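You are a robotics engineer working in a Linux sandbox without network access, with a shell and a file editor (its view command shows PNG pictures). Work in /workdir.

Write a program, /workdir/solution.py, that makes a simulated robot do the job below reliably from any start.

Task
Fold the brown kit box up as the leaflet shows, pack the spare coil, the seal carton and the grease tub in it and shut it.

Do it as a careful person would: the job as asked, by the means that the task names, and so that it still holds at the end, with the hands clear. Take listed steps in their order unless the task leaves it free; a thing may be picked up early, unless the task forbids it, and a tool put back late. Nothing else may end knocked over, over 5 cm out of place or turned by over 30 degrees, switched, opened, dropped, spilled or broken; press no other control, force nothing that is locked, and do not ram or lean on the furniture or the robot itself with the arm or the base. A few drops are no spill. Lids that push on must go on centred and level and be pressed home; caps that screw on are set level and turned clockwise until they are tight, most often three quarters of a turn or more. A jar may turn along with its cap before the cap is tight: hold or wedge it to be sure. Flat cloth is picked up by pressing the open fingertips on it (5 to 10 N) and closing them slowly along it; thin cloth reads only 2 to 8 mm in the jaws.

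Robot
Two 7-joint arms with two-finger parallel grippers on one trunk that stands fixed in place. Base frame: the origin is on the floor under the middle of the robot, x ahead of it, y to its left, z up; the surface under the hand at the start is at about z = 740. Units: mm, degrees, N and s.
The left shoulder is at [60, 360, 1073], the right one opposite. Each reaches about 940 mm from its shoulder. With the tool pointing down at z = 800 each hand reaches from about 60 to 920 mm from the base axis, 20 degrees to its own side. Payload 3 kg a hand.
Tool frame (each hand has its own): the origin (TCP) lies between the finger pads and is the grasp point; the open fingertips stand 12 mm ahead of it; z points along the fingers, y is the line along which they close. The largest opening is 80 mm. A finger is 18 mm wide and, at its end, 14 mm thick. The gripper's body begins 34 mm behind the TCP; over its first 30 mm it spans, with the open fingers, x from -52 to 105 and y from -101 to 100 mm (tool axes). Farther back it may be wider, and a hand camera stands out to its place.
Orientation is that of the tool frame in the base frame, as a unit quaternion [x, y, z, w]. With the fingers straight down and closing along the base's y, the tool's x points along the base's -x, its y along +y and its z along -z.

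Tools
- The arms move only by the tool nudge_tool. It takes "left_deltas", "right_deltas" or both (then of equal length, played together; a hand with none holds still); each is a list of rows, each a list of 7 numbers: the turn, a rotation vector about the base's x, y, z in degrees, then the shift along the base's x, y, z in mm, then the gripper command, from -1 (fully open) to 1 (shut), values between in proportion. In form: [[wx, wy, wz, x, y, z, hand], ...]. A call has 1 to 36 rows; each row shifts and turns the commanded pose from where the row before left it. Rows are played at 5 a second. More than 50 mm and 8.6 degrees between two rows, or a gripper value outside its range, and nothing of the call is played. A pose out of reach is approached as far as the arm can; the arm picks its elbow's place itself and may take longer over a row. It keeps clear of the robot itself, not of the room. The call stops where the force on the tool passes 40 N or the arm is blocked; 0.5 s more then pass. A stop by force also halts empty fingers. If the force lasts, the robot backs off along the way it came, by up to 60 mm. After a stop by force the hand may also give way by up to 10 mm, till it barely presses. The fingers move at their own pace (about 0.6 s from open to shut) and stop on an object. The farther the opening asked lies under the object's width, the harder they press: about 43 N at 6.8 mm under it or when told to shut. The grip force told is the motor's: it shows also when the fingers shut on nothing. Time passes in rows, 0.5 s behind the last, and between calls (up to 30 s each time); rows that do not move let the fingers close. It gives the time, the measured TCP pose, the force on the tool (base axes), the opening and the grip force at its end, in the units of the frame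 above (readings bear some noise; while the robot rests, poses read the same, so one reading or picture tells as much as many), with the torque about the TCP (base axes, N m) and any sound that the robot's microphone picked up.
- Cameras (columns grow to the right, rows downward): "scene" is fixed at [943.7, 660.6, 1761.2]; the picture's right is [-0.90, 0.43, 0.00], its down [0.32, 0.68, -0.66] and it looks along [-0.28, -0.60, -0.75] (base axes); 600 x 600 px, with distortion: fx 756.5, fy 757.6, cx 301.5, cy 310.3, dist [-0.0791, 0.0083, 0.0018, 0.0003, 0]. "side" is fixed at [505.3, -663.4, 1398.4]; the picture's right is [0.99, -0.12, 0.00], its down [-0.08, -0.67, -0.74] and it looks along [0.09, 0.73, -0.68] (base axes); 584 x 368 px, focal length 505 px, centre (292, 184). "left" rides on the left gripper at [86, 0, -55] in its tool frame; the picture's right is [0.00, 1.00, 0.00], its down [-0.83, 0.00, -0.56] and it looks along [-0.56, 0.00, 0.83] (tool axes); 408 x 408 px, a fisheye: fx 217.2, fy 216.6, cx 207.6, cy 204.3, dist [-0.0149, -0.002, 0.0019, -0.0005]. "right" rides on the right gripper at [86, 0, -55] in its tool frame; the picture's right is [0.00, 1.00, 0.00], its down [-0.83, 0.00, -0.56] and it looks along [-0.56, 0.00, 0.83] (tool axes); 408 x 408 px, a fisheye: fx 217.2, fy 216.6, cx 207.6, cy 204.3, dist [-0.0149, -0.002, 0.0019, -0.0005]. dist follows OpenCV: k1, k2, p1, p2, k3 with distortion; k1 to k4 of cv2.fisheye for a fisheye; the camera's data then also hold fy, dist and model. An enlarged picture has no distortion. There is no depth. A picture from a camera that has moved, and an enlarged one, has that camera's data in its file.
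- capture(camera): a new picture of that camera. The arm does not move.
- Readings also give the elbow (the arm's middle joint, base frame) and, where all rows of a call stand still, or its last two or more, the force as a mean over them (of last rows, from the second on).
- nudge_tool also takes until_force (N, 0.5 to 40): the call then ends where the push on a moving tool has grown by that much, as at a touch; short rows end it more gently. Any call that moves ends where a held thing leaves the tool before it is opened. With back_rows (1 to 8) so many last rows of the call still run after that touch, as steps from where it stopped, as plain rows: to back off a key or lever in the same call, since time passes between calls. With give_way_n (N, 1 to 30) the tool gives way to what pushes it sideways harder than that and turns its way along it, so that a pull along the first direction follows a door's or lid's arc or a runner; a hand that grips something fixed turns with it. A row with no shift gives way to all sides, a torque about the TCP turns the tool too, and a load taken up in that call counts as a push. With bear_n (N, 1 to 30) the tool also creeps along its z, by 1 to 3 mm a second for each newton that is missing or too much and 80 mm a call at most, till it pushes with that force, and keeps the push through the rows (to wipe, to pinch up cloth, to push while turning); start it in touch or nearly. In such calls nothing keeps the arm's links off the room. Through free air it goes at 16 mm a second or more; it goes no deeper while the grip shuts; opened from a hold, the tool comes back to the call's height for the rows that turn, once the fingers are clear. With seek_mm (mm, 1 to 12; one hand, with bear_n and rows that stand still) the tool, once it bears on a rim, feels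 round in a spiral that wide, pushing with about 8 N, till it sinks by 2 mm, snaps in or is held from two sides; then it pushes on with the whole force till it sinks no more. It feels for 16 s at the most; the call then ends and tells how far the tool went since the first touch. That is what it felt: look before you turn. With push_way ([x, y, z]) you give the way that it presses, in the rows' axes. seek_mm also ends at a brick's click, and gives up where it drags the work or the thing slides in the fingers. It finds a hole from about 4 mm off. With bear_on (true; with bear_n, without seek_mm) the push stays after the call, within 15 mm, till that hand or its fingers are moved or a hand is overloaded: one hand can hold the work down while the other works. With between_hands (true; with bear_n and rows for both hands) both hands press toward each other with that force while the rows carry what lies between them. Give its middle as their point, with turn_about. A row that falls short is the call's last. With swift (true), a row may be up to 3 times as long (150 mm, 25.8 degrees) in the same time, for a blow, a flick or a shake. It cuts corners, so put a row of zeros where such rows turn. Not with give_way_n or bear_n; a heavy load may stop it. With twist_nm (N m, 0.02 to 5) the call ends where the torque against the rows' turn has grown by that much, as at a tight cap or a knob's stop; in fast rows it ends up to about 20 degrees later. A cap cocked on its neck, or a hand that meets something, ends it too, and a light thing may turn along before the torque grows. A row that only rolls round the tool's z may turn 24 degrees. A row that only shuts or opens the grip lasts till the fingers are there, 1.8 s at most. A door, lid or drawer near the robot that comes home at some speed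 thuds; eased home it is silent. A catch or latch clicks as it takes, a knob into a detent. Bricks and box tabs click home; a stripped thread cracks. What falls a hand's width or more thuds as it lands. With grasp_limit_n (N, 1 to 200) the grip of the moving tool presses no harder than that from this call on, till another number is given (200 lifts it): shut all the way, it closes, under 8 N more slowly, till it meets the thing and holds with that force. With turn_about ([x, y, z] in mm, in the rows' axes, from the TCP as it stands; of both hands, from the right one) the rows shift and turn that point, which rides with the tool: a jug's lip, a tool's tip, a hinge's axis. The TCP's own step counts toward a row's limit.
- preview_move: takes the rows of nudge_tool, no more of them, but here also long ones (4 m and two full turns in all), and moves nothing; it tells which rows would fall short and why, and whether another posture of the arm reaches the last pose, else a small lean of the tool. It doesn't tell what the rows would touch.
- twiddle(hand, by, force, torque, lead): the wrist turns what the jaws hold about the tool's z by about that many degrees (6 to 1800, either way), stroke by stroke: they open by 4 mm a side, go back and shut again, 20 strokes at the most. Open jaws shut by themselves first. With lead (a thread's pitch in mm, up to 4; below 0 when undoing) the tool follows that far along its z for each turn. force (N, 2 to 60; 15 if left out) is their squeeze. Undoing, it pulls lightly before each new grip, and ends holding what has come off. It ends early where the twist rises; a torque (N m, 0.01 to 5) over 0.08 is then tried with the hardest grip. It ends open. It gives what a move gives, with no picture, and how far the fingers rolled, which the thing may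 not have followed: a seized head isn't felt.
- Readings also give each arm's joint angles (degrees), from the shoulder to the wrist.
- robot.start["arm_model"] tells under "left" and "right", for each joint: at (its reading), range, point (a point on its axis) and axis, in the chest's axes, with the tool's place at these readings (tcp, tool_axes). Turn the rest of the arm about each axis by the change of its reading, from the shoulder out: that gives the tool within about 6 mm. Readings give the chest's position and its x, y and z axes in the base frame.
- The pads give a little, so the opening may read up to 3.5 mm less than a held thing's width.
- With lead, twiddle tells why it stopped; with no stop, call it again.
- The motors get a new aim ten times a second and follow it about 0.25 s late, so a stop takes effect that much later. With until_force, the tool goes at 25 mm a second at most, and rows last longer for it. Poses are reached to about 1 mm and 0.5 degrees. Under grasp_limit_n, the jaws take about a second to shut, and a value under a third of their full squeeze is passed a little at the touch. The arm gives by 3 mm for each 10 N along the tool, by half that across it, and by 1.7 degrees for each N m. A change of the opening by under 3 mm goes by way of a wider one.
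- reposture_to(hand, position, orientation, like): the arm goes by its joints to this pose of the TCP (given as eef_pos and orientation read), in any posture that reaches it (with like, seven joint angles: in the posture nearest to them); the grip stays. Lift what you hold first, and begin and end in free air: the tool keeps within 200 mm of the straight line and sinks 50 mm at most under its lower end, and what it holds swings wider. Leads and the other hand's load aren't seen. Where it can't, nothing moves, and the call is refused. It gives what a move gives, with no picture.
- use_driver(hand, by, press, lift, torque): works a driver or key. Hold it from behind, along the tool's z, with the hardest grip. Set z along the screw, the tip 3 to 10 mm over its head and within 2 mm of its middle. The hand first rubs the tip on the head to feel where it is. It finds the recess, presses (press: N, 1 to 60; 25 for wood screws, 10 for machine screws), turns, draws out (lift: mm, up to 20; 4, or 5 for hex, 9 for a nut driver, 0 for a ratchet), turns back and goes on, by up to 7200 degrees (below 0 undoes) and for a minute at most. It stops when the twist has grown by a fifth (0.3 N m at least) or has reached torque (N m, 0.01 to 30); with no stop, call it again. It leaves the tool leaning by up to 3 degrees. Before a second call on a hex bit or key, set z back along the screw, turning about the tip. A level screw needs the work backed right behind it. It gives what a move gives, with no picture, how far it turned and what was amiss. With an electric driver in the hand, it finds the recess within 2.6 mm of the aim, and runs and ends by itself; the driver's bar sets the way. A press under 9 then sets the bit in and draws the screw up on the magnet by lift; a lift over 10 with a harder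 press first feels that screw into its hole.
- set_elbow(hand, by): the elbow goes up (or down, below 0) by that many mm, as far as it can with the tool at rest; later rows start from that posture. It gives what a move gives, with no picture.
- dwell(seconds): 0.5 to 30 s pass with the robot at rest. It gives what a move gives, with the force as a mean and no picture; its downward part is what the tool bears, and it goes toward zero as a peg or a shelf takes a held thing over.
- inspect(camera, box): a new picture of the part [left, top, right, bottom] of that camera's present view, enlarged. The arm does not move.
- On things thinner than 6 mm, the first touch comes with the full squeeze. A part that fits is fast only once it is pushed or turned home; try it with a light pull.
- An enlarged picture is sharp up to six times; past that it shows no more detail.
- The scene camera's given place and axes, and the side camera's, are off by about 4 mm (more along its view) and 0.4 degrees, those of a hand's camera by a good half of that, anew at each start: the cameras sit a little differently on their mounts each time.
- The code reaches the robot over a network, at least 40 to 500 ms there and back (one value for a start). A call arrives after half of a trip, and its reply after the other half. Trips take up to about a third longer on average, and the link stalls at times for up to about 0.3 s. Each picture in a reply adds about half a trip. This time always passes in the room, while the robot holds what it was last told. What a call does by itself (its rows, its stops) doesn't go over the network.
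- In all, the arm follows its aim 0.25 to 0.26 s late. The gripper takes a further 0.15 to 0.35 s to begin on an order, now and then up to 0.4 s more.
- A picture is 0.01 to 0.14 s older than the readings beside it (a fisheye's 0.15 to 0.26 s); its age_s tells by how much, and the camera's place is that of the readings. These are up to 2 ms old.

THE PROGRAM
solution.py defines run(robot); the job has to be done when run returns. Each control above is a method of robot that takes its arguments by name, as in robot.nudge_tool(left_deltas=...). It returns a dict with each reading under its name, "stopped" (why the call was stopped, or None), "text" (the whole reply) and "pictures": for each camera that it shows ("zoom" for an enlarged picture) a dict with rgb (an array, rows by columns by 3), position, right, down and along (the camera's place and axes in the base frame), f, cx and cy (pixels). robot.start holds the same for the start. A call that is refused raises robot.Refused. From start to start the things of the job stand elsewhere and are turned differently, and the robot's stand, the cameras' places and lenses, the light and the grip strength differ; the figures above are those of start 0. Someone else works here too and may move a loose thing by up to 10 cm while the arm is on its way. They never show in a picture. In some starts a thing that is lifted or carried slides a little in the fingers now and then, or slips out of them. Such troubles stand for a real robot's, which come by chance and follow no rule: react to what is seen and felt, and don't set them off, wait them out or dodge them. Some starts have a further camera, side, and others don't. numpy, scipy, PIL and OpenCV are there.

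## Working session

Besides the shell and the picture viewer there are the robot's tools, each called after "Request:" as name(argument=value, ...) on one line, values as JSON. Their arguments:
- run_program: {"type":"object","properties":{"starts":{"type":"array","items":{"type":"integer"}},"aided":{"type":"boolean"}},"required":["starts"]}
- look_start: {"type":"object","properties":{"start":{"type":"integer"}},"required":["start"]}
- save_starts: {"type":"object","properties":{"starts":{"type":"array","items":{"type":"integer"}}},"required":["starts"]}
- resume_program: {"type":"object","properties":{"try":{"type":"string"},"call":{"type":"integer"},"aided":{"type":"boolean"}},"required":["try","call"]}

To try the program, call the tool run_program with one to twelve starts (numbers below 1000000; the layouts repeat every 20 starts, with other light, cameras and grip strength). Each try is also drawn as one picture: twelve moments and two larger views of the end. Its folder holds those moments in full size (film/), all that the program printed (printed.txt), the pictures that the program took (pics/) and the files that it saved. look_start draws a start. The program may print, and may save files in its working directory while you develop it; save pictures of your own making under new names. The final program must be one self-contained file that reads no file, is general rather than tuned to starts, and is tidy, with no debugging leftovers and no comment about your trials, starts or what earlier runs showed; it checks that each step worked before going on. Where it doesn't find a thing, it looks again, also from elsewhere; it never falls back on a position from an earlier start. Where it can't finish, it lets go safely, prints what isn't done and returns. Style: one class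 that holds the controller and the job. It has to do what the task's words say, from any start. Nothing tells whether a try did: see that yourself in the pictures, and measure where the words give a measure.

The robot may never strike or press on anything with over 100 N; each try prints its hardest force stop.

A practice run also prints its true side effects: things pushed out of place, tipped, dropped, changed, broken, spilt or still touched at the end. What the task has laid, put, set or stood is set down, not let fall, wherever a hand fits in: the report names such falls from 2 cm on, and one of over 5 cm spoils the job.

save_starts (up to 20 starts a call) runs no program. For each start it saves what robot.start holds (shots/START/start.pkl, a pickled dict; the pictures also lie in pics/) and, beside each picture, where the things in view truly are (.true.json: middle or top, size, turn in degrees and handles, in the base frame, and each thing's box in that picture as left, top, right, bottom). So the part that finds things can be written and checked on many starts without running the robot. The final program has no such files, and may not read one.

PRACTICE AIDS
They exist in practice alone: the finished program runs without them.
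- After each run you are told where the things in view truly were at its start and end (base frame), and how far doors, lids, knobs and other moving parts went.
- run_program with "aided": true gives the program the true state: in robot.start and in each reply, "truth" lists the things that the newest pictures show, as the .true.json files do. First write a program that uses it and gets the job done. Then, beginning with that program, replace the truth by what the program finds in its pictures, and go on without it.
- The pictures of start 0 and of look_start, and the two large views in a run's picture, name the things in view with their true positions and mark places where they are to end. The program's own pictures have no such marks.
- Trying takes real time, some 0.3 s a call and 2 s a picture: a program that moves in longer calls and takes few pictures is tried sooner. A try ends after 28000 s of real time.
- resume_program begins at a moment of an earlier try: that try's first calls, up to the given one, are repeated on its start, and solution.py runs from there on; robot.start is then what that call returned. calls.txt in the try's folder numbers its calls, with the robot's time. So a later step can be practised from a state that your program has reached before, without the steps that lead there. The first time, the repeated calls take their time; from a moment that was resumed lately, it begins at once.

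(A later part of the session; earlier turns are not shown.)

Request:
run_program(starts=[515,516,518,1041,1042,1043,1047], aided=true)

```text
start 515: the program ran to its end; ended at 2013 s after 1286 calls; force stops 0; side effects: none; picture: runs/071_start515/film.png
truly, at the start (base frame, mm): brown kit box middle [464.0, -97.0, 741.0], turned -78.0 degrees; spare coil middle [431.0, 193.0, 754.0], turned 3.0 degrees; brown kit box inside top [466.0, -96.0, 743.0], turned -78.0 degrees; seal carton middle [602.0, 189.0, 753.0], turned 127.0 degrees; grease tub middle [601.0, -243.0, 754.0], turned 30.0 degrees; sprue bush middle [578.0, 307.0, 761.0], turned -90.0 degrees; lifting eye middle [638.0, 307.0, 773.0], turned -90.0 degrees; locating ring middle [488.0, 302.0, 745.0], turned 90.0 degrees; guide pillar middle [578.0, 367.0, 761.0], turned -90.0 degrees; core insert middle [488.0, 365.0, 751.0], turned -90.0 degrees; brown kit box right side middle [485.0, -197.0, 741.0], turned to 0.0 degrees (shut 90.0, open 0.0); brown kit box left back ear middle [531.0, 23.0, 741.0], turned to 0.0 degrees (shut 90.0, open 0.0); return spring middle [638.0, 367.0, 769.0], turned -90.0 degrees; brown kit box right back ear middle [573.0, -178.0, 741.0], turned to 0.0 degrees (shut 90.0, open 0.0); pin holder middle [608.0, 367.0, 754.0], turned -90.0 degrees; brown kit box left lid wing middle [620.0, 32.0, 741.0], turned to 0.0 degrees (shut 90.0, open 0.0)
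truly, at the end (base frame, mm): brown kit box middle [437.0, -8.0, 741.0], turned -92.0 degrees; spare coil middle [480.0, 25.0, 757.0], turned -179.0 degrees; brown kit box inside top [438.0, -8.0, 743.0], turned -92.0 degrees; seal carton middle [414.0, -6.0, 756.0], turned 88.0 degrees; grease tub middle [470.0, -41.0, 756.0], turned -111.0 degrees; brown kit box right lid wing middle [439.0, -84.0, 767.0], turned to 94.6 degrees (shut 90.0, open 0.0); brown kit box right side middle [434.0, -90.0, 763.0], turned to 89.3 degrees (shut 90.0, open 0.0); brown kit box right back ear middle [501.0, -67.0, 763.0], turned to 89.3 degrees (shut 90.0, open 0.0); brown kit box lid middle [444.0, -8.0, 783.0], turned to 94.0 degrees (shut 90.0, open 0.0); brown kit box right front ear middle [369.0, -60.0, 763.0], turned to 89.5 degrees (shut 90.0, open 0.0); sprue bush middle [578.0, 307.0, 761.0], turned -90.0 degrees; locating ring middle [488.0, 302.0, 745.0], turned 90.0 degrees; brown kit box back wall middle [507.0, -10.0, 763.0], turned to 87.2 degrees (shut 90.0, open 0.0); core insert middle [488.0, 365.0, 751.0], turned -90.0 degrees; brown kit box wall top middle [371.0, -6.0, 785.0], turned to 84.6 degrees (shut 90.0, open 0.0); spacer block middle [393.0, 357.0, 757.0], turned -90.0 degrees
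truly, parts that move: brown kit box right side turns from 90 (shut) to 0 (open) degrees: 0 at the start, 0 to 155.4 on the way, 89.3 at the end; brown kit box left back ear turns from 90 (shut) to 0 (open) degrees: 0 at the start, -61.3 to 155 on the way, 89.3 at the end; brown kit box right back ear turns from 90 (shut) to 0 (open) degrees: 0 at the start, -61.6 to 152 on the way, 89.3 at the end; brown kit box left lid wing turns from 90 (shut) to 0 (open) degrees: 0 at the start, -0.1 to 160.9 on the way, 91.9 at the end; brown kit box right front ear turns from 90 (shut) to 0 (open) degrees: -0 at the start, -61.7 to 146.3 on the way, 89.5 at the end; brown kit box front wall turns from 90 (shut) to 0 (open) degrees: -0 at the start, -0.1 to 90.6 on the way, 89.3 at the end; brown kit box back wall turns from 90 (shut) to 0 (open) degrees: -0 at the start, -2.6 to 90.6 on the way, 87.2 at the end; brown kit box wall top turns from 90 (shut) to 0 (open) degrees: -0 at the start, -0.1 to 97.5 on the way, 84.6 at the end

start 516: the program ran to its end; ended at 1813 s after 1223 calls; force stops 0; side effects: spare coil was let fall 4 cm into its place; grease tub was let fall 4 cm into its place; picture: runs/071_start516/film.png
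truly, at the start (base frame, mm): brown kit box middle [399.0, -71.0, 741.0], turned -125.0 degrees; spare coil middle [670.0, 158.0, 754.0], turned -61.0 degrees; brown kit box inside top [400.0, -72.0, 743.0], turned -125.0 degrees; seal carton middle [581.0, 73.0, 753.0], turned 7.0 degrees; grease tub middle [550.0, -340.0, 754.0], turned 68.0 degrees; sprue bush middle [528.0, 307.0, 761.0], turned -90.0 degrees; lifting eye middle [588.0, 307.0, 773.0], turned -90.0 degrees; brown kit box left side middle [458.0, 14.0, 741.0], turned to 0.0 degrees (shut 90.0, open 0.0); brown kit box left front ear middle [382.0, 67.0, 741.0], turned to -0.0 degrees (shut 90.0, open 0.0); brown kit box left back ear middle [532.0, -38.0, 741.0], turned to 0.0 degrees (shut 90.0, open 0.0); locating ring middle [438.0, 302.0, 745.0], turned 90.0 degrees; brown kit box right lid wing middle [492.0, -250.0, 741.0], turned to 0.0 degrees (shut 90.0, open 0.0); brown kit box right back ear middle [414.0, -207.0, 741.0], turned to 0.0 degrees (shut 90.0, open 0.0); guide pillar middle [528.0, 367.0, 761.0], turned -90.0 degrees; return spring middle [588.0, 367.0, 769.0], turned -90.0 degrees; brown kit box lid middle [543.0, -172.0, 741.0], turned to -0.0 degrees (shut 90.0, open 0.0)
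truly, at the end (base frame, mm): brown kit box middle [421.0, -11.0, 741.0], turned -90.0 degrees; spare coil middle [448.0, 20.0, 761.0], turned 10.0 degrees; brown kit box inside top [423.0, -11.0, 743.0], turned -90.0 degrees; seal carton middle [397.0, -9.0, 756.0], turned 91.0 degrees; grease tub middle [456.0, -19.0, 756.0], turned -67.0 degrees; brown kit box right lid wing middle [425.0, -86.0, 767.0], turned to 95.5 degrees (shut 90.0, open 0.0); brown kit box right side middle [420.0, -92.0, 763.0], turned to 89.8 degrees (shut 90.0, open 0.0); brown kit box right back ear middle [486.0, -68.0, 763.0], turned to 89.3 degrees (shut 90.0, open 0.0); sprue bush middle [528.0, 307.0, 761.0], turned -90.0 degrees; brown kit box lid middle [428.0, -11.0, 783.0], turned to 94.2 degrees (shut 90.0, open 0.0); brown kit box right front ear middle [355.0, -65.0, 763.0], turned to 89.5 degrees (shut 90.0, open 0.0); lifting eye middle [588.0, 307.0, 773.0], turned -90.0 degrees; brown kit box back wall middle [491.0, -11.0, 763.0], turned to 87.2 degrees (shut 90.0, open 0.0); locating ring middle [438.0, 302.0, 745.0], turned 90.0 degrees; brown kit box wall top middle [355.0, -10.0, 785.0], turned to 86.3 degrees (shut 90.0, open 0.0); core insert middle [438.0, 365.0, 751.0], turned -90.0 degrees
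truly, parts that move: brown kit box left side turns from 90 (shut) to 0 (open) degrees: 0 at the start, 0 to 158.2 on the way, 90.1 at the end; brown kit box left front ear turns from 90 (shut) to 0 (open) degrees: -0 at the start, -62.8 to 158.4 on the way, 89.5 at the end; brown kit box left back ear turns from 90 (shut) to 0 (open) degrees: 0 at the start, -70.8 to 156.2 on the way, 89.4 at the end; brown kit box right lid wing turns from 90 (shut) to 0 (open) degrees: 0 at the start, -0.1 to 163.1 on the way, 95.5 at the end; brown kit box right back ear turns from 90 (shut) to 0 (open) degrees: 0 at the start, -59.7 to 152.1 on the way, 89.3 at the end; brown kit box lid turns from 90 (shut) to 0 (open) degrees: -0 at the start, -0.5 to 94.2 on the way, 94.2 at the end; brown kit box back wall turns from 90 (shut) to 0 (open) degrees: -0 at the start, -2.8 to 90.6 on the way, 87.2 at the end; brown kit box lid flap turns from 90 (shut) to 0 (open) degrees: 0 at the start, 0 to 105.2 on the way, 85.4 at the end

start 518: the program ran to its end; ended at 1920 s after 1279 calls; force stops 1, the hardest at 42 N; side effects: spare coil was let fall 4 cm into its place; picture: runs/071_start518/film.png
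truly, at the start (base frame, mm): brown kit box middle [707.0, -101.0, 741.0], turned 87.0 degrees; spare coil middle [563.0, 164.0, 754.0], turned -12.0 degrees; brown kit box inside top [705.0, -101.0, 743.0], turned 87.0 degrees; seal carton middle [679.0, 138.0, 753.0], turned 109.0 degrees; grease tub middle [618.0, -287.0, 754.0], turned 105.0 degrees; brown kit box left lid wing middle [524.0, -186.0, 741.0], turned to 0.0 degrees (shut 90.0, open 0.0); sprue bush middle [678.0, 307.0, 761.0], turned -90.0 degrees; lifting eye middle [738.0, 307.0, 773.0], turned -90.0 degrees; brown kit box left back ear middle [613.0, -199.0, 741.0], turned to 0.0 degrees (shut 90.0, open 0.0); locating ring middle [588.0, 302.0, 745.0], turned 90.0 degrees; brown kit box lid flap middle [450.0, -89.0, 741.0], turned to 0.0 degrees (shut 90.0, open 0.0); brown kit box lid middle [531.0, -93.0, 741.0], turned to 0.0 degrees (shut 90.0, open 0.0); guide pillar middle [678.0, 367.0, 761.0], turned -90.0 degrees; return spring middle [738.0, 367.0, 769.0], turned -90.0 degrees; core insert middle [588.0, 365.0, 751.0], turned -90.0 degrees; pin holder middle [708.0, 367.0, 754.0], turned -90.0 degrees
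truly, at the end (base frame, mm): brown kit box middle [506.0, -18.0, 741.0], turned -89.0 degrees; spare coil middle [536.0, 46.0, 761.0], turned 17.0 degrees; brown kit box inside top [508.0, -18.0, 743.0], turned -89.0 degrees; seal carton middle [484.0, -17.0, 756.0], turned 91.0 degrees; grease tub middle [540.0, -48.0, 756.0], turned 58.0 degrees; spacer block middle [493.0, 357.0, 757.0], turned -90.0 degrees; brown kit box right lid wing middle [603.0, -91.0, 842.0], turned to 96.7 degrees (shut 90.0, open 0.0); locating ring middle [588.0, 302.0, 745.0], turned 90.0 degrees; core insert middle [588.0, 365.0, 751.0], turned -90.0 degrees; brown kit box left lid wing middle [600.0, 61.0, 842.0], turned to 90.6 degrees (shut 90.0, open 0.0); brown kit box right side middle [508.0, -100.0, 763.0], turned to 89.2 degrees (shut 90.0, open 0.0); sprue bush middle [678.0, 307.0, 761.0], turned -90.0 degrees; brown kit box lid flap middle [616.0, -16.0, 909.0], turned to 62.6 degrees (shut 90.0, open 0.0); core insert middle [588.0, 427.0, 751.0], turned -90.0 degrees; brown kit box right front ear middle [442.0, -74.0, 763.0], turned to 89.5 degrees (shut 90.0, open 0.0); brown kit box left side middle [505.0, 63.0, 763.0], turned to 90.0 degrees (shut 90.0, open 0.0)
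truly, parts that move: brown kit box left lid wing turns from 90 (shut) to 0 (open) degrees: 0 at the start, -0.1 to 161 on the way, 90.6 at the end; brown kit box left back ear turns from 90 (shut) to 0 (open) degrees: 0 at the start, -63.8 to 149.8 on the way, 86.8 at the end; brown kit box lid flap turns from 90 (shut) to 0 (open) degrees: 0 at the start, 0 to 107.6 on the way, 62.6 at the end; brown kit box lid turns from 90 (shut) to 0 (open) degrees: 0 at the start, -0.4 to 60.5 on the way, 31.7 at the end; brown kit box back wall turns from 90 (shut) to 0 (open) degrees: -0 at the start, -2.3 to 90.6 on the way, 47.2 at the end; brown kit box right lid wing turns from 90 (shut) to 0 (open) degrees: 0 at the start, -0.1 to 164 on the way, 96.7 at the end; brown kit box left side turns from 90 (shut) to 0 (open) degrees: 0 at the start, 0 to 156.1 on the way, 90 at the end; brown kit box right back ear turns from 90 (shut) to 0 (open) degrees: 0 at the start, -52.7 to 150.9 on the way, 87.8 at the end

start 1041: the program ran to its end; ended at 2040 s after 1449 calls; force stops 2, the hardest at 45 N; side effects: spare coil was let fall 4 cm into its place; picture: runs/071_start1041/film.png
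truly, at the start (base frame, mm): brown kit box middle [390.0, -89.0, 741.0], turned -114.0 degrees; spare coil middle [427.0, 167.0, 754.0], turned -111.0 degrees; brown kit box inside top [391.0, -90.0, 743.0], turned -114.0 degrees; seal carton middle [531.0, 97.0, 753.0], turned -155.0 degrees; grease tub middle [425.0, -312.0, 754.0], turned 148.0 degrees; lifting eye middle [588.0, 257.0, 773.0], turned -90.0 degrees; sprue bush middle [528.0, 257.0, 761.0], turned -90.0 degrees; brown kit box right lid wing middle [514.0, -248.0, 741.0], turned to 0.0 degrees (shut 90.0, open 0.0); brown kit box right back ear middle [429.0, -220.0, 741.0], turned to 0.0 degrees (shut 90.0, open 0.0); brown kit box left back ear middle [514.0, -32.0, 741.0], turned to 0.0 degrees (shut 90.0, open 0.0); brown kit box left side middle [432.0, 5.0, 741.0], turned to 0.0 degrees (shut 90.0, open 0.0); brown kit box lid middle [550.0, -162.0, 741.0], turned to -0.0 degrees (shut 90.0, open 0.0); brown kit box back wall middle [472.0, -126.0, 741.0], turned to -0.0 degrees (shut 90.0, open 0.0); locating ring middle [438.0, 252.0, 745.0], turned 90.0 degrees; brown kit box right side middle [347.0, -183.0, 741.0], turned to 0.0 degrees (shut 90.0, open 0.0); return spring middle [588.0, 317.0, 769.0], turned -90.0 degrees
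truly, at the end (base frame, mm): brown kit box middle [318.0, -86.0, 741.0], turned -90.0 degrees; spare coil middle [379.0, -38.0, 761.0], turned 61.0 degrees; brown kit box inside top [320.0, -86.0, 743.0], turned -90.0 degrees; seal carton middle [390.0, -89.0, 756.0], turned -47.0 degrees; grease tub middle [362.0, -120.0, 756.0], turned 165.0 degrees; sprue bush middle [528.0, 257.0, 761.0], turned -90.0 degrees; guide pillar middle [528.0, 317.0, 761.0], turned -90.0 degrees; brown kit box right lid wing middle [489.0, -161.0, 779.0], turned to 92.2 degrees (shut 90.0, open 0.0); lifting eye middle [588.0, 257.0, 773.0], turned -90.0 degrees; core insert middle [438.0, 315.0, 751.0], turned -90.0 degrees; return spring middle [588.0, 317.0, 769.0], turned -90.0 degrees; locating ring middle [438.0, 252.0, 745.0], turned 90.0 degrees; guide pillar middle [528.0, 377.0, 761.0], turned -90.0 degrees; pin holder middle [558.0, 317.0, 754.0], turned -90.0 degrees; core insert middle [438.0, 377.0, 751.0], turned -90.0 degrees; return spring middle [588.0, 377.0, 769.0], turned -90.0 degrees
truly, parts that move: brown kit box right lid wing turns from 90 (shut) to 0 (open) degrees: 0 at the start, 0 to 162.6 on the way, 92.2 at the end; brown kit box right back ear turns from 90 (shut) to 0 (open) degrees: 0 at the start, -63.6 to 150.9 on the way, 68.4 at the end; brown kit box left back ear turns from 90 (shut) to 0 (open) degrees: 0 at the start, -61.2 to 155.1 on the way, 58.7 at the end; brown kit box left side turns from 90 (shut) to 0 (open) degrees: 0 at the start, 0 to 155.3 on the way, 89.6 at the end; brown kit box lid turns from 90 (shut) to 0 (open) degrees: -0 at the start, -0.2 to 57.8 on the way, 18.7 at the end; brown kit box back wall turns from 90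 (shut) to 0 (open) degrees: -0 at the start, -2.7 to 90.6 on the way, 0.5 at the end; brown kit box right side turns from 90 (shut) to 0 (open) degrees: 0 at the start, 0 to 156 on the way, 90 at the end; brown kit box lid flap turns from 90 (shut) to 0 (open) degrees: 0 at the start, 0 to 124.7 on the way, 63.9 at the end

start 1042: the program ran to its end; ended at 1739 s after 1186 calls; force stops 8, the hardest at 52 N; side effects: spare coil was let fall 4 cm into its place; seal carton was let fall 3 cm into its place; picture: runs/071_start1042/film.png
truly, at the start (base frame, mm): brown kit box middle [473.0, -91.0, 741.0], turned -87.0 degrees; spare coil middle [474.0, 64.0, 754.0], turned 155.0 degrees; brown kit box inside top [475.0, -91.0, 743.0], turned -87.0 degrees; seal carton middle [621.0, 98.0, 753.0], turned 0.0 degrees; grease tub middle [370.0, -325.0, 754.0], turned 88.0 degrees; brown kit box right side middle [478.0, -194.0, 741.0], turned to 0.0 degrees (shut 90.0, open 0.0); brown kit box right back ear middle [568.0, -189.0, 741.0], turned to 0.0 degrees (shut 90.0, open 0.0); brown kit box right front ear middle [385.0, -199.0, 741.0], turned to -0.0 degrees (shut 90.0, open 0.0); brown kit box right lid wing middle [656.0, -175.0, 741.0], turned to 0.0 degrees (shut 90.0, open 0.0); brown kit box left lid wing middle [647.0, 11.0, 741.0], turned to 0.0 degrees (shut 90.0, open 0.0); lifting eye middle [588.0, 307.0, 773.0], turned -90.0 degrees; brown kit box back wall middle [564.0, -87.0, 741.0], turned to -0.0 degrees (shut 90.0, open 0.0); brown kit box left back ear middle [558.0, 16.0, 741.0], turned to 0.0 degrees (shut 90.0, open 0.0); leaflet middle [852.0, -97.0, 873.0], turned -84.0 degrees; brown kit box front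 wall middle [382.0, -96.0, 741.0], turned to -0.0 degrees (shut 90.0, open 0.0); brown kit box wall top middle [357.0, -97.0, 741.0], turned to -0.0 degrees (shut 90.0, open 0.0)
truly, at the end (base frame, mm): brown kit box middle [368.0, -31.0, 741.0], turned -91.0 degrees; spare coil middle [391.0, 33.0, 761.0], turned -175.0 degrees; brown kit box inside top [369.0, -31.0, 743.0], turned -91.0 degrees; seal carton middle [339.0, -20.0, 756.0], turned 107.0 degrees; grease tub middle [389.0, -59.0, 756.0], turned 104.0 degrees; sprue bush middle [528.0, 307.0, 761.0], turned -90.0 degrees; lifting eye middle [588.0, 307.0, 773.0], turned -90.0 degrees; guide pillar middle [528.0, 367.0, 761.0], turned -90.0 degrees; locating ring middle [438.0, 302.0, 745.0], turned 90.0 degrees; core insert middle [438.0, 365.0, 751.0], turned -90.0 degrees; return spring middle [588.0, 367.0, 769.0], turned -90.0 degrees; pin holder middle [558.0, 367.0, 754.0], turned -90.0 degrees; brown kit box right lid wing middle [536.0, -108.0, 786.0], turned to 95.0 degrees (shut 90.0, open 0.0); guide pillar middle [528.0, 427.0, 761.0], turned -90.0 degrees; spacer block middle [343.0, 357.0, 757.0], turned -90.0 degrees; core insert middle [438.0, 427.0, 751.0], turned -90.0 degrees
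truly, parts that move: brown kit box right side turns from 90 (shut) to 0 (open) degrees: 0 at the start, 0 to 156.2 on the way, 89.2 at the end; brown kit box right back ear turns from 90 (shut) to 0 (open) degrees: 0 at the start, -64.4 to 153.1 on the way, 87.1 at the end; brown kit box right front ear turns from 90 (shut) to 0 (open) degrees: -0 at the start, -63 to 147.2 on the way, 89.5 at the end; brown kit box right lid wing turns from 90 (shut) to 0 (open) degrees: 0 at the start, -0.1 to 161.4 on the way, 95 at the end; brown kit box left lid wing turns from 90 (shut) to 0 (open) degrees: 0 at the start, -0.1 to 161.7 on the way, 92.5 at the end; brown kit box back wall turns from 90 (shut) to 0 (open) degrees: -0 at the start, -2.7 to 90.6 on the way, 8.1 at the end; brown kit box left back ear turns from 90 (shut) to 0 (open) degrees: 0 at the start, -60.6 to 151.5 on the way, 86.2 at the end; brown kit box front wall turns from 90 (shut) to 0 (open) degrees: -0 at the start, -0.1 to 90.6 on the way, 89.3 at the end

start 1043: the program ran to its end; ended at 1633 s after 1139 calls; force stops 5, the hardest at 52 N; side effects: spare coil was let fall 4 cm into its place; picture: runs/071_start1043/film.png
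truly, at the start (base frame, mm): brown kit box middle [412.0, -26.0, 741.0], turned -23.0 degrees; spare coil middle [663.0, 336.0, 754.0], turned 160.0 degrees; brown kit box inside top [413.0, -24.0, 743.0], turned -23.0 degrees; seal carton middle [359.0, 291.0, 753.0], turned 37.0 degrees; grease tub middle [562.0, -177.0, 754.0], turned 168.0 degrees; sprue bush middle [528.0, 407.0, 761.0], turned -90.0 degrees; lifting eye middle [588.0, 407.0, 773.0], turned -90.0 degrees; guide pillar middle [528.0, 467.0, 761.0], turned -90.0 degrees; return spring middle [588.0, 467.0, 769.0], turned -90.0 degrees; locating ring middle [438.0, 402.0, 745.0], turned 90.0 degrees; pin holder middle [558.0, 467.0, 754.0], turned -90.0 degrees; core insert middle [438.0, 465.0, 751.0], turned -90.0 degrees; brown kit box lid flap middle [511.0, 212.0, 741.0], turned to 0.0 degrees (shut 90.0, open 0.0); brown kit box right front ear middle [471.0, -151.0, 741.0], turned to -0.0 degrees (shut 90.0, open 0.0); guide pillar middle [528.0, 527.0, 761.0], turned -90.0 degrees; return spring middle [588.0, 527.0, 769.0], turned -90.0 degrees
truly, at the end (base frame, mm): brown kit box middle [481.0, -5.0, 741.0], turned -88.0 degrees; spare coil middle [521.0, 61.0, 761.0], turned -161.0 degrees; brown kit box inside top [483.0, -5.0, 743.0], turned -88.0 degrees; seal carton middle [443.0, 29.0, 763.0], turned 108.0 degrees; grease tub middle [564.0, -213.0, 754.0], turned 79.0 degrees; sprue bush middle [528.0, 407.0, 761.0], turned -90.0 degrees; lifting eye middle [588.0, 407.0, 773.0], turned -90.0 degrees; locating ring middle [438.0, 402.0, 745.0], turned 90.0 degrees; brown kit box right side middle [484.0, -87.0, 763.0], turned to 89.8 degrees (shut 90.0, open 0.0);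 guide pillar middle [528.0, 467.0, 761.0], turned -90.0 degrees; brown kit box left lid wing middle [626.0, 76.0, 820.0], turned to 91.9 degrees (shut 90.0, open 0.0); brown kit box right lid wing middle [631.0, -75.0, 820.0], turned to 96.4 degrees (shut 90.0, open 0.0); brown kit box left side middle [478.0, 76.0, 763.0], turned to 90.2 degrees (shut 90.0, open 0.0); core insert middle [438.0, 465.0, 751.0], turned -90.0 degrees; return spring middle [588.0, 467.0, 769.0], turned -90.0 degrees; pin holder middle [558.0, 467.0, 754.0], turned -90.0 degrees
truly, parts that move: brown kit box lid flap turns from 90 (shut) to 0 (open) degrees: 0 at the start, 0 to 106.4 on the way, 61.7 at the end; brown kit box right front ear turns from 90 (shut) to 0 (open) degrees: -0 at the start, -63.8 to 148.3 on the way, 89.5 at the end; brown kit box lid turns from 90 (shut) to 0 (open) degrees: 0 at the start, -0.4 to 1 on the way, -0.3 at the end; brown kit box left lid wing turns from 90 (shut) to 0 (open) degrees: 0 at the start, -0.1 to 159.8 on the way, 91.9 at the end; brown kit box right lid wing turns from 90 (shut) to 0 (open) degrees: 0 at the start, -0.1 to 163.2 on the way, 96.4 at the end; brown kit box inner wall turns from 90 (shut) to 0 (open) degrees: 0 at the start, -0.4 to 108.9 on the way, 95 at the end; brown kit box wall top turns from 90 (shut) to 0 (open) degrees: -0 at the start, -0.3 to 98.1 on the way, 84 at the end; brown kit box front wall turns from 90 (shut) to 0 (open) degrees: -0 at the start, -0.1 to 90.7 on the way, 89.3 at the end

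start 1047: the program ran to its end; ended at 2050 s after 1356 calls; force stops 0; side effects: none; picture: runs/071_start1047/film.png
truly, at the start (base frame, mm): brown kit box middle [469.0, 36.0, 741.0], turned -83.0 degrees; spare coil middle [591.0, 187.0, 754.0], turned -26.0 degrees; brown kit box inside top [471.0, 36.0, 743.0], turned -83.0 degrees; seal carton middle [378.0, 203.0, 753.0], turned -110.0 degrees; grease tub middle [458.0, -159.0, 754.0], turned 169.0 degrees; return spring middle [588.0, 367.0, 769.0], turned -90.0 degrees; return spring middle [588.0, 427.0, 769.0], turned -90.0 degrees; lifting eye middle [588.0, 307.0, 773.0], turned -90.0 degrees; guide pillar middle [528.0, 367.0, 761.0], turned -90.0 degrees; guide pillar middle [528.0, 427.0, 761.0], turned -90.0 degrees; pin holder middle [558.0, 367.0, 754.0], turned -90.0 degrees; sprue bush middle [528.0, 307.0, 761.0], turned -90.0 degrees; core insert middle [438.0, 365.0, 751.0], turned -90.0 degrees; core insert middle [438.0, 427.0, 751.0], turned -90.0 degrees; locating ring middle [438.0, 302.0, 745.0], turned 90.0 degrees; brown kit box right back ear middle [571.0, -56.0, 741.0], turned to 0.0 degrees (shut 90.0, open 0.0)
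truly, at the end (base frame, mm): brown kit box middle [425.0, -16.0, 741.0], turned -91.0 degrees; spare coil middle [468.0, 20.0, 761.0], turned -173.0 degrees; brown kit box inside top [427.0, -16.0, 743.0], turned -91.0 degrees; seal carton middle [415.0, -8.0, 756.0], turned 110.0 degrees; grease tub middle [464.0, -47.0, 756.0], turned 49.0 degrees; brown kit box right lid wing middle [428.0, -91.0, 767.0], turned to 96.2 degrees (shut 90.0, open 0.0); brown kit box right side middle [424.0, -98.0, 763.0], turned to 89.3 degrees (shut 90.0, open 0.0); brown kit box right back ear middle [490.0, -74.0, 763.0], turned to 89.4 degrees (shut 90.0, open 0.0); sprue bush middle [528.0, 307.0, 761.0], turned -90.0 degrees; brown kit box lid middle [432.0, -16.0, 783.0], turned to 94.0 degrees (shut 90.0, open 0.0); brown kit box right front ear middle [358.0, -69.0, 763.0], turned to 89.5 degrees (shut 90.0, open 0.0); lifting eye middle [588.0, 307.0, 773.0], turned -90.0 degrees; brown kit box back wall middle [495.0, -17.0, 763.0], turned to 87.2 degrees (shut 90.0, open 0.0); locating ring middle [438.0, 302.0, 745.0], turned 90.0 degrees; guide pillar middle [528.0, 367.0, 761.0], turned -90.0 degrees; brown kit box wall top middle [359.0, -15.0, 785.0], turned to 84.0 degrees (shut 90.0, open 0.0)
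truly, parts that move: brown kit box right back ear turns from 90 (shut) to 0 (open) degrees: 0 at the start, -64.3 to 148.5 on the way, 89.4 at the end; brown kit box left side turns from 90 (shut) to 0 (open) degrees: 0 at the start, 0 to 156.5 on the way, 89.8 at the end; brown kit box left back ear turns from 90 (shut) to 0 (open) degrees: 0 at the start, -65.4 to 152.1 on the way, 89.3 at the end; brown kit box right side turns from 90 (shut) to 0 (open) degrees: 0 at the start, 0 to 156.2 on the way, 89.3 at the end; brown kit box left front ear turns from 90 (shut) to 0 (open) degrees: -0 at the start, -64 to 150.9 on the way, 89.5 at the end; brown kit box right front ear turns from 90 (shut) to 0 (open) degrees: -0 at the start, -64.1 to 149.1 on the way, 89.5 at the end; brown kit box left lid wing turns from 90 (shut) to 0 (open) degrees: 0 at the start, -0.1 to 161.8 on the way, 92 at the end; brown kit box lid turns from 90 (shut) to 0 (open) degrees: -0 at the start, -0.4 to 94 on the way, 94 at the end
```

```bash
cd /workdir; cat > dev/pk.sh <<'E'
#!/bin/bash
for d in "$@"; do echo == $d; awk '/## pack/{p=1} p' $d/log.txt | grep -E '##|!!|DROP|NOW|!m|touch|not done|is folded|\?v' | sed -E 's/ @.*//; s/ w=.*//; s/\.0//g; s/spare //; s/grease //; s/seal //; s/^[0-9]* //; s/stopped in row [0-9]+//; s/\(the readings[^[]*//; s/; the commanded[^[]*//; s/sw-?[0-9].*//; s/  +/ /g; s/ the / /' | tr '\n' ';' | sed 's/;##/\n##/g' | cut -c1-${W:-210} | uniq | head -${N:-24}; echo; done
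E
chmod +x dev/pk.sh; dev/pk.sh runs/071_start{518,1041,1042,1043}
```

```text
== runs/071_start518
## pack coil;!! coil has moved; NOW coil ([-23, 145, 14], -3, 0) [-24. 142.] 0
## pack coil AGAIN;DROP coil [32. 74. 72.];!! injected; NOW coil ([29, 61, 21], 44, 90) [34. 40.] 1
## lay coil flat;!! touch 39 0; NOW coil ([30, 61, 21], 44, 90) [34. 38.] 0
## pack carton;DROP carton [-24. 92. 72.];!! injected; NOW carton ([-23, 112, 30], 90, 90) [-32. 98.] 1
## lay carton flat;!! touch 60.2 0.2;!! touch 33.9 39.5; NOW carton ([-69, 181, 13], 90, 0) [-70. 180.] 1
## lay carton flat AGAIN;!! touch 26.2 0; NOW carton ([-70, 182, 13], 90, 0) [-71. 181.] 0
## pack carton AGAIN;touch 10.5 59; NOW carton ([-23, -0, 16], 91, 0) [-25. -2.] 0
## pack tub;DROP tub [ 32. -80. 72.];!! injected; NOW tub ([33, -65, 25], 1, 85) [ 33. -51.] 1
## lay tub flat;!! touch 46.8 0;!! gap tub [ -8. 180. 44. 72. 22.];!! touch 48.4 0;!! gap tub [ -0. 180. 44. 58. 22.];!! touch 28.2 40; NOW tub ([49, -142, 13], -55, 180) [ 60. -173.] 1
## lay tub flat AGAIN;!! touch 27.2 0; NOW tub ([50, -141, 13], -55, 180) [ 49. -143.] 0
## pack tub AGAIN;DROP tub [ 32. -87. 72.];!! injected; NOW tub ([32, -171, 14], 57, 0) [ 32. -172.] 1
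## lay tub flat AGAIN;!! touch 27.3 0; NOW tub ([33, -172, 14], 57, 0) [ 33. -171.] 0
## pack tub AGAIN;touch 10.5 42.8; NOW tub ([32, -30, 16], 57, 0) [ 32. -26.] 0
## shut lid;!m shut_lid:1297 (left hand): F at 42 N [-49. -5. 109.]
## shut lid AGAIN;!m swing_lid:1267 out of reachow 16 (row 16: arm is stretched; short by 5 mm and 2 degrees)[-55. 82. 207.] [119. -15. 208.]
## shut lid AGAIN;!m swing_lid:1267 out of reachow 16 (row 16: arm is stretched; short by 6 mm and 2 degrees)[-58. 82. 208.] [120. -13. 207.]
## shut lid AGAIN;!m swing_lid:1267 out of reachow 16 (row 16: arm is stretched; short by 6 mm and 2 degrees)[-57. 82. 207.] [121. -15. 208.]
## shut lid AGAIN;!m swing_lid:1267 out of reachow 16 (row 16: arm is stretched; short by 5 mm and 2 degrees)[-56. 82. 208.] [120. -14. 207.];The job is not done. Could not shut lid, nor do what follows it: 5 t

== runs/071_start1041
## pack coil;DROP coil [32. 91. 81.];!! injected; NOW coil ([42, 149, 14], -83, 0) [ 39. 153.] 1
## lay coil flat;!! touch 28.3 0; NOW coil ([42, 149, 14], -83, 0) [ 39. 155.] 0
## pack coil AGAIN;DROP coil [32. 78. 72.];!! injected; NOW coil ([37, 60, 21], -172, 90) [31. 43.] 1
## lay coil flat AGAIN;!! touch 39.1 0.1; NOW coil ([37, 60, 21], -163, 90) [31. 44.] 0
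## pack carton;DROP carton [-24. 91. 72.];!! injected; NOW carton ([-22, 111, 30], -89, 90) [-31. 98.] 1
## lay carton flat;!! touch 60.3 0.1;!! touch 34.2 39.2; NOW carton ([-70, 180, 13], -89, 0) [-68. 182.] 1
## lay carton flat AGAIN;!! touch 26.3 0; NOW carton ([-70, 181, 13], -89, 0) [-68. 182.] 0
## pack carton AGAIN;touch 10.1 59; NOW carton ([-24, 0, 16], -88, 0) [-25. 1.] 0
## pack tub;DROP tub [ 32. -80. 72.];!! injected; NOW tub ([33, -65, 25], 178, 85) [ 32. -49.] 1
## lay tub flat;!! touch 46.5 0;!! gap tub [ -8. 180. 44. 72. 22.];!! touch 48.3 0;!! gap tub [ -8. 180. 44. 72. 22.];touch_down:408 | bw=0 | d127,-107,-89 ;!! touch 42.4 29.6;touch_down:408 | bw=38 fl=0 | d2,1
## lay tub flat AGAIN;!! touch 46.4 0;!! gap tub [ -8. 180. 44. 72. 21.];!! touch 48.3 0;!! gap tub [ -8. 180. 44. 72. 21.];!! a finger lands on tub; NOW tub ([27, -47, 27], -147, 137) [ 26. -45.] 2
## lay tub flat AGAIN;!! touch 50 0;!! gap tub [ -8. 180. 44. 72. 25.];!! touch 50.1 0;!! gap tub [ -4. 243. 44. 58. 25.];!! a finger lands on tub; NOW tub ([-8, -54, 25], -21, 85) [ -2. -41.] 3
## lay tub flat AGAIN;!! touch 46.6 0.1;!! gap tub [ -3. 243. 44. 58. 22.];!! touch 48.5 0;!! gap tub [ -5. 239. 44. 58. 22.];!! a finger lands on tub; NOW tub ([-10, -55, 25], -22, 85) [ -4. -40.] 4
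## lay tub flat AGAIN;!! touch 46.9 0.2;!! gap tub [ -4. 243. 44. 58. 22.];!! touch 48.3 0.2;!! gap tub [ -9. 243. 44. 58. 22.];!! a finger lands on tub;?v v111 n2 0.98 d-0,-1,-0 f=71/60; NOW tub ([-14, -59, 25
## lay tub flat AGAIN;!! touch 46.7 0.1;!! gap tub [ -8. 243. 44. 58. 22.];!! touch 48.3 0;!! touch 27.4 39.7;?v v120 n2 0.98 d-0,-1,-0 f=71/60; NOW tub ([-67, -146, 13], -179, 180) [ -69. -172.] 5
## lay tub flat AGAIN;!! touch 27.1 0.1;?v v123 n2 0.97 d-0,-1,-0 f=71/60; NOW tub ([-67, -146, 13], -179, 180) [ -68. -146.] 0
## pack tub AGAIN;touch 10.4 42.5;?v v128 n2 0.98 d0,-1,-0 f=71/60; NOW tub ([4, -30, 16], -179, 180) [ 2. -31.] 0
## shut lid;!m shut_lid:1294 (left hand): F at 45 N [-53. -2. 109.]
## shut lid AGAIN;!m swing_lid:1267 (right hand): F at 40 N [-55. 82. 113.] [137. -1. 121.]
## shut lid AGAIN;?v v131 n2 0.15 d-117,-0,-1 bw=88/0 l=92/19 f=88/64 lbe=89/59 rbe=90/68;?v v132 n2 0.17 d-117,-0,-1 bw=88/0 l=92/19 f=88/64 lbe=89/59 rbe=90/68;?v v133 n4 0.18 d-117,-0,-1 bw=88/0 l=92/19 f=88

== runs/071_start1042
## pack coil;DROP coil [32. 77. 72.];!! injected; NOW coil ([38, 60, 21], -160, 90) [32. 41.] 1
## lay coil flat;!! touch 39.2 0.1; NOW coil ([38, 60, 21], -164, 90) [33. 42.] 0
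## pack carton;DROP carton [-24. 78. 72.];!! injected; NOW carton ([-24, 57, 33], -155, 90) [-35. 24.] 1
## lay carton flat;!! touch 63.2 0;!! gap carton [-8. 90. 60. 80. 38.];!! touch 65 0.2;!! fingers do not hold what they should; NOW carton ([-16, 7, 16], 108, 180) [-17. 6.] 2
## lay carton flat AGAIN;!! touch 29.3 0.1; NOW carton ([-16, 7, 16], 108, 180) [-17. 6.] 0
## pack tub;DROP tub [ 32. -83. 72.];!! injected; NOW tub ([32, -82, 58], 88, 0) [ 31. -37.] 1
## lay tub flat;!! touch 71.5 0.1;touch 16.2 42.9; NOW tub ([54, -150, 14], 14, 0) [ 54. -150.] 1
## lay tub flat AGAIN;!! touch 27.5 0; NOW tub ([54, -150, 14], 14, 0) [ 54. -150.] 0
## pack tub AGAIN;touch 10.7 42.8; NOW tub ([33, -30, 16], 105, 0) [ 32. -27.] 0
## shut lid;!m shut_lid:1294 (left hand): F at 42 N [-53. -3. 109.];?v v68 n2 0.97 d-0,1,-0 bw=48/88 l=30/31 f=62/61
## shut lid AGAIN;!m swing_lid:1267 (right hand): F at 42 N [-57. 80. 107.] [136. 1. 120.]
## shut lid AGAIN;!m swing_lid:1269 (left hand): F at 52 N [-39. 78. 43.];?v v70 n2 0.22 d-91,-2,-0 bw=25/6 l=34/11
## set tray down AGAIN;!m seize_front_wall:1023 (left hand): F at 40 N [-61. 39. 29.]
## set tray down AGAIN;!m seize_front_wall:1022 (left hand): F at 41 N [-64. 41. 29.]
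## set tray down AGAIN;!m seize_front_wall:1022 (left hand): F at 40 N [-66. 42. 29.]
## set tray down AGAIN;!m seize_front_wall:1022 (left hand): F at 41 N [-64. 42. 29.]
## set tray down AGAIN;!m seize_front_wall:1023 (left hand): F at 40 N [-62. 38. 29.];The job is not done. Could not set tray down, nor do what follows it: 6 tries have failed.;

== runs/071_start1043
## pack coil;DROP coil [32. 72. 72.];!! injected; NOW coil ([14, 59, 21], -169, 90) [ 8. 42.] 1
## lay coil flat;!! touch 39.2 0.1; NOW coil ([15, 58, 21], -166, 90) [ 7. 41.] 0
## pack carton;DROP carton [-24. 71. 72.];!! injected; NOW carton ([-23, 68, 56], 88, 8) [-24. 70.] 1
## lay carton flat;!! touch 70.7 0.2;!! gap carton [ -2. 180. 60. 80. 46.];!! touch 70.2 0;!! gap carton [ -6. 197. 60. 74. 46.];!! fingers do not hold what they should; NOW carton ([-37, 35, 23], 107, 90) [-38
## lay carton flat AGAIN;!! touch 43 0.1;!! gap carton [ -6. 197. 60. 74. 18.];!! touch 45.1 0.1;!! gap carton [ -9. 198. 60. 80. 18.];!! a finger lands on carton; NOW carton ([-37, 34, 23], 108, 90) [-38. 15.]
## set tray down AGAIN;!m seize_front_wall:1022 (left hand): F at 49 N [-62. 41. 42.]
## set tray down AGAIN;!m seize_front_wall:1022 (left hand): F at 51 N [-63. 42. 42.]
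## set tray down AGAIN;!m seize_front_wall:1022 (left hand): F at 50 N [-62. 41. 42.]
## set tray down AGAIN;!m seize_front_wall:1022 (left hand): F at 52 N [-62. 40. 42.]
## set tray down AGAIN;!m seize_front_wall:1022 (left hand): F at 49 N [-64. 41. 42.];The job is not done. Could not set tray down, nor do what follows it: 6 tries have failed.;
```

```bash
cd /workdir; for s in 1041 518; do awk '/## shut/{p=1} p' runs/071_start$s/log.txt | sed -E 's/\(the readings[^[]*//' | cut -c1-170 | head -19; done
```

```text
1797 ## shut the lid @432,-82,0 sw-0,1 | | d0,-1,-0 
1821 swing_lid:1272 | bw=91 lbe=90 l=29 | d-1,-1,-0 
1828 swing_lid:1274 | l=24 | d-9,-1,-0 
1830 swing_lid:1275 | l=29 | d0,-1,-0 
1836 swing_lid:1276 | l=56 | d1,-1,-0 R-0,0,19
1840 swing_lid:1277 | rbe=90 | d1,-1,-0 R-0,-1,20
1844 shut_lid:1293 | f=67 | d1,-1,-0 L-2,5,13 R2,0,18
1846 !m shut_lid:1294 stopped in row 8 (left hand): F at 45 N [-53.  -2. 109.]sw-11,6 | | d2,-2,1 L-2,0,5 R2,-1,5
1852 release:424 | bw=47 f=60 l=30 | d2,-3,1 
reset left [ 9. -4.] -3
reset right [22.  5.] -4
1864 look:697 | rbe=86 | d2,-3,1 
1864    v129 n2 0.97 d-0,-1,0 bw=47/47 l=30/30 f=62/60
1864 ## shut the lid AGAIN @434,-84,1 sw-0,-0 | | d-0,-1,0 
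1872 !m swing_lid:1267 stopped in row 6 (right hand): F at 40 N [-55.  82. 113.] [137.  -1. 121.]sw-32,8 | bw=30 l=48 | d-0,-1,0 
1876 release:424 | bw=23 l=36 | d-0,-1,0 
reset left [141. -28.] -3
reset right [29.  8.] -4
1887    v130 n2 0.99 d-1,-1,0
1765 ## shut the lid @502,-14,1 sw1,0 | | d0,0,0 
1790 swing_lid:1272 | bw=91 lbe=90 l=28 | d-1,0,0 L-3,2,4
1798 swing_lid:1274 | l=24 | d-9,-1,0 
1801 swing_lid:1275 | l=29 | d0,-1,0 L-2,-2,0
1807 swing_lid:1276 | l=56 | d1,-1,0 R1,0,15
1820 shut_lid:1294 | f=79 l=58 | d2,-2,0 L-19,8,31 R9,-1,11
1823 shut_lid:1295 | bw=86 | d6,-4,0 L-6,1,26
1828 !m shut_lid:1297 stopped in row 8 (left hand): F at 42 N [-49.  -5. 109.]sw-11,13 | f=66 | d4,-4,0 L-2,-1,5
1835 release:424 | bw=47 f=63 lbe=87 l=32 | d4,-4,0 
reset left [ 6. -3.] -3
reset right [35. 13.] -1
1846    v86 n2 0.97 d-2,0,-0 bw=50/47 l=28/32 f=64/63
1846 ## shut the lid AGAIN @508,-18,1 sw1,0 | | d-2,0,-0 
1853 !m swing_lid:1267 out of reachow 16 (row 16: the arm is stretched; short by 5.0 mm and 2.0 degrees)[-55.  82. 207.] [119. -15. 208.]sw-3,-165 | | d-2,0,-0 
reset left [ 5. -3.] -3
reset right [   7. -165.] -1
1864    v87 n2 0.98 d-2,0,-0
1864 ## shut the lid AGAIN @508,-18,1 sw1,0 | | d-2,0,-0 
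1869 !m swing_lid:1267 out of reachow 16 (row 16: the arm is stretched; short by 6.0 mm and 2.0 degrees)[-58.  82. 208.] [120. -13. 207.]sw-3,-164 | | d-2,0,-0 
```

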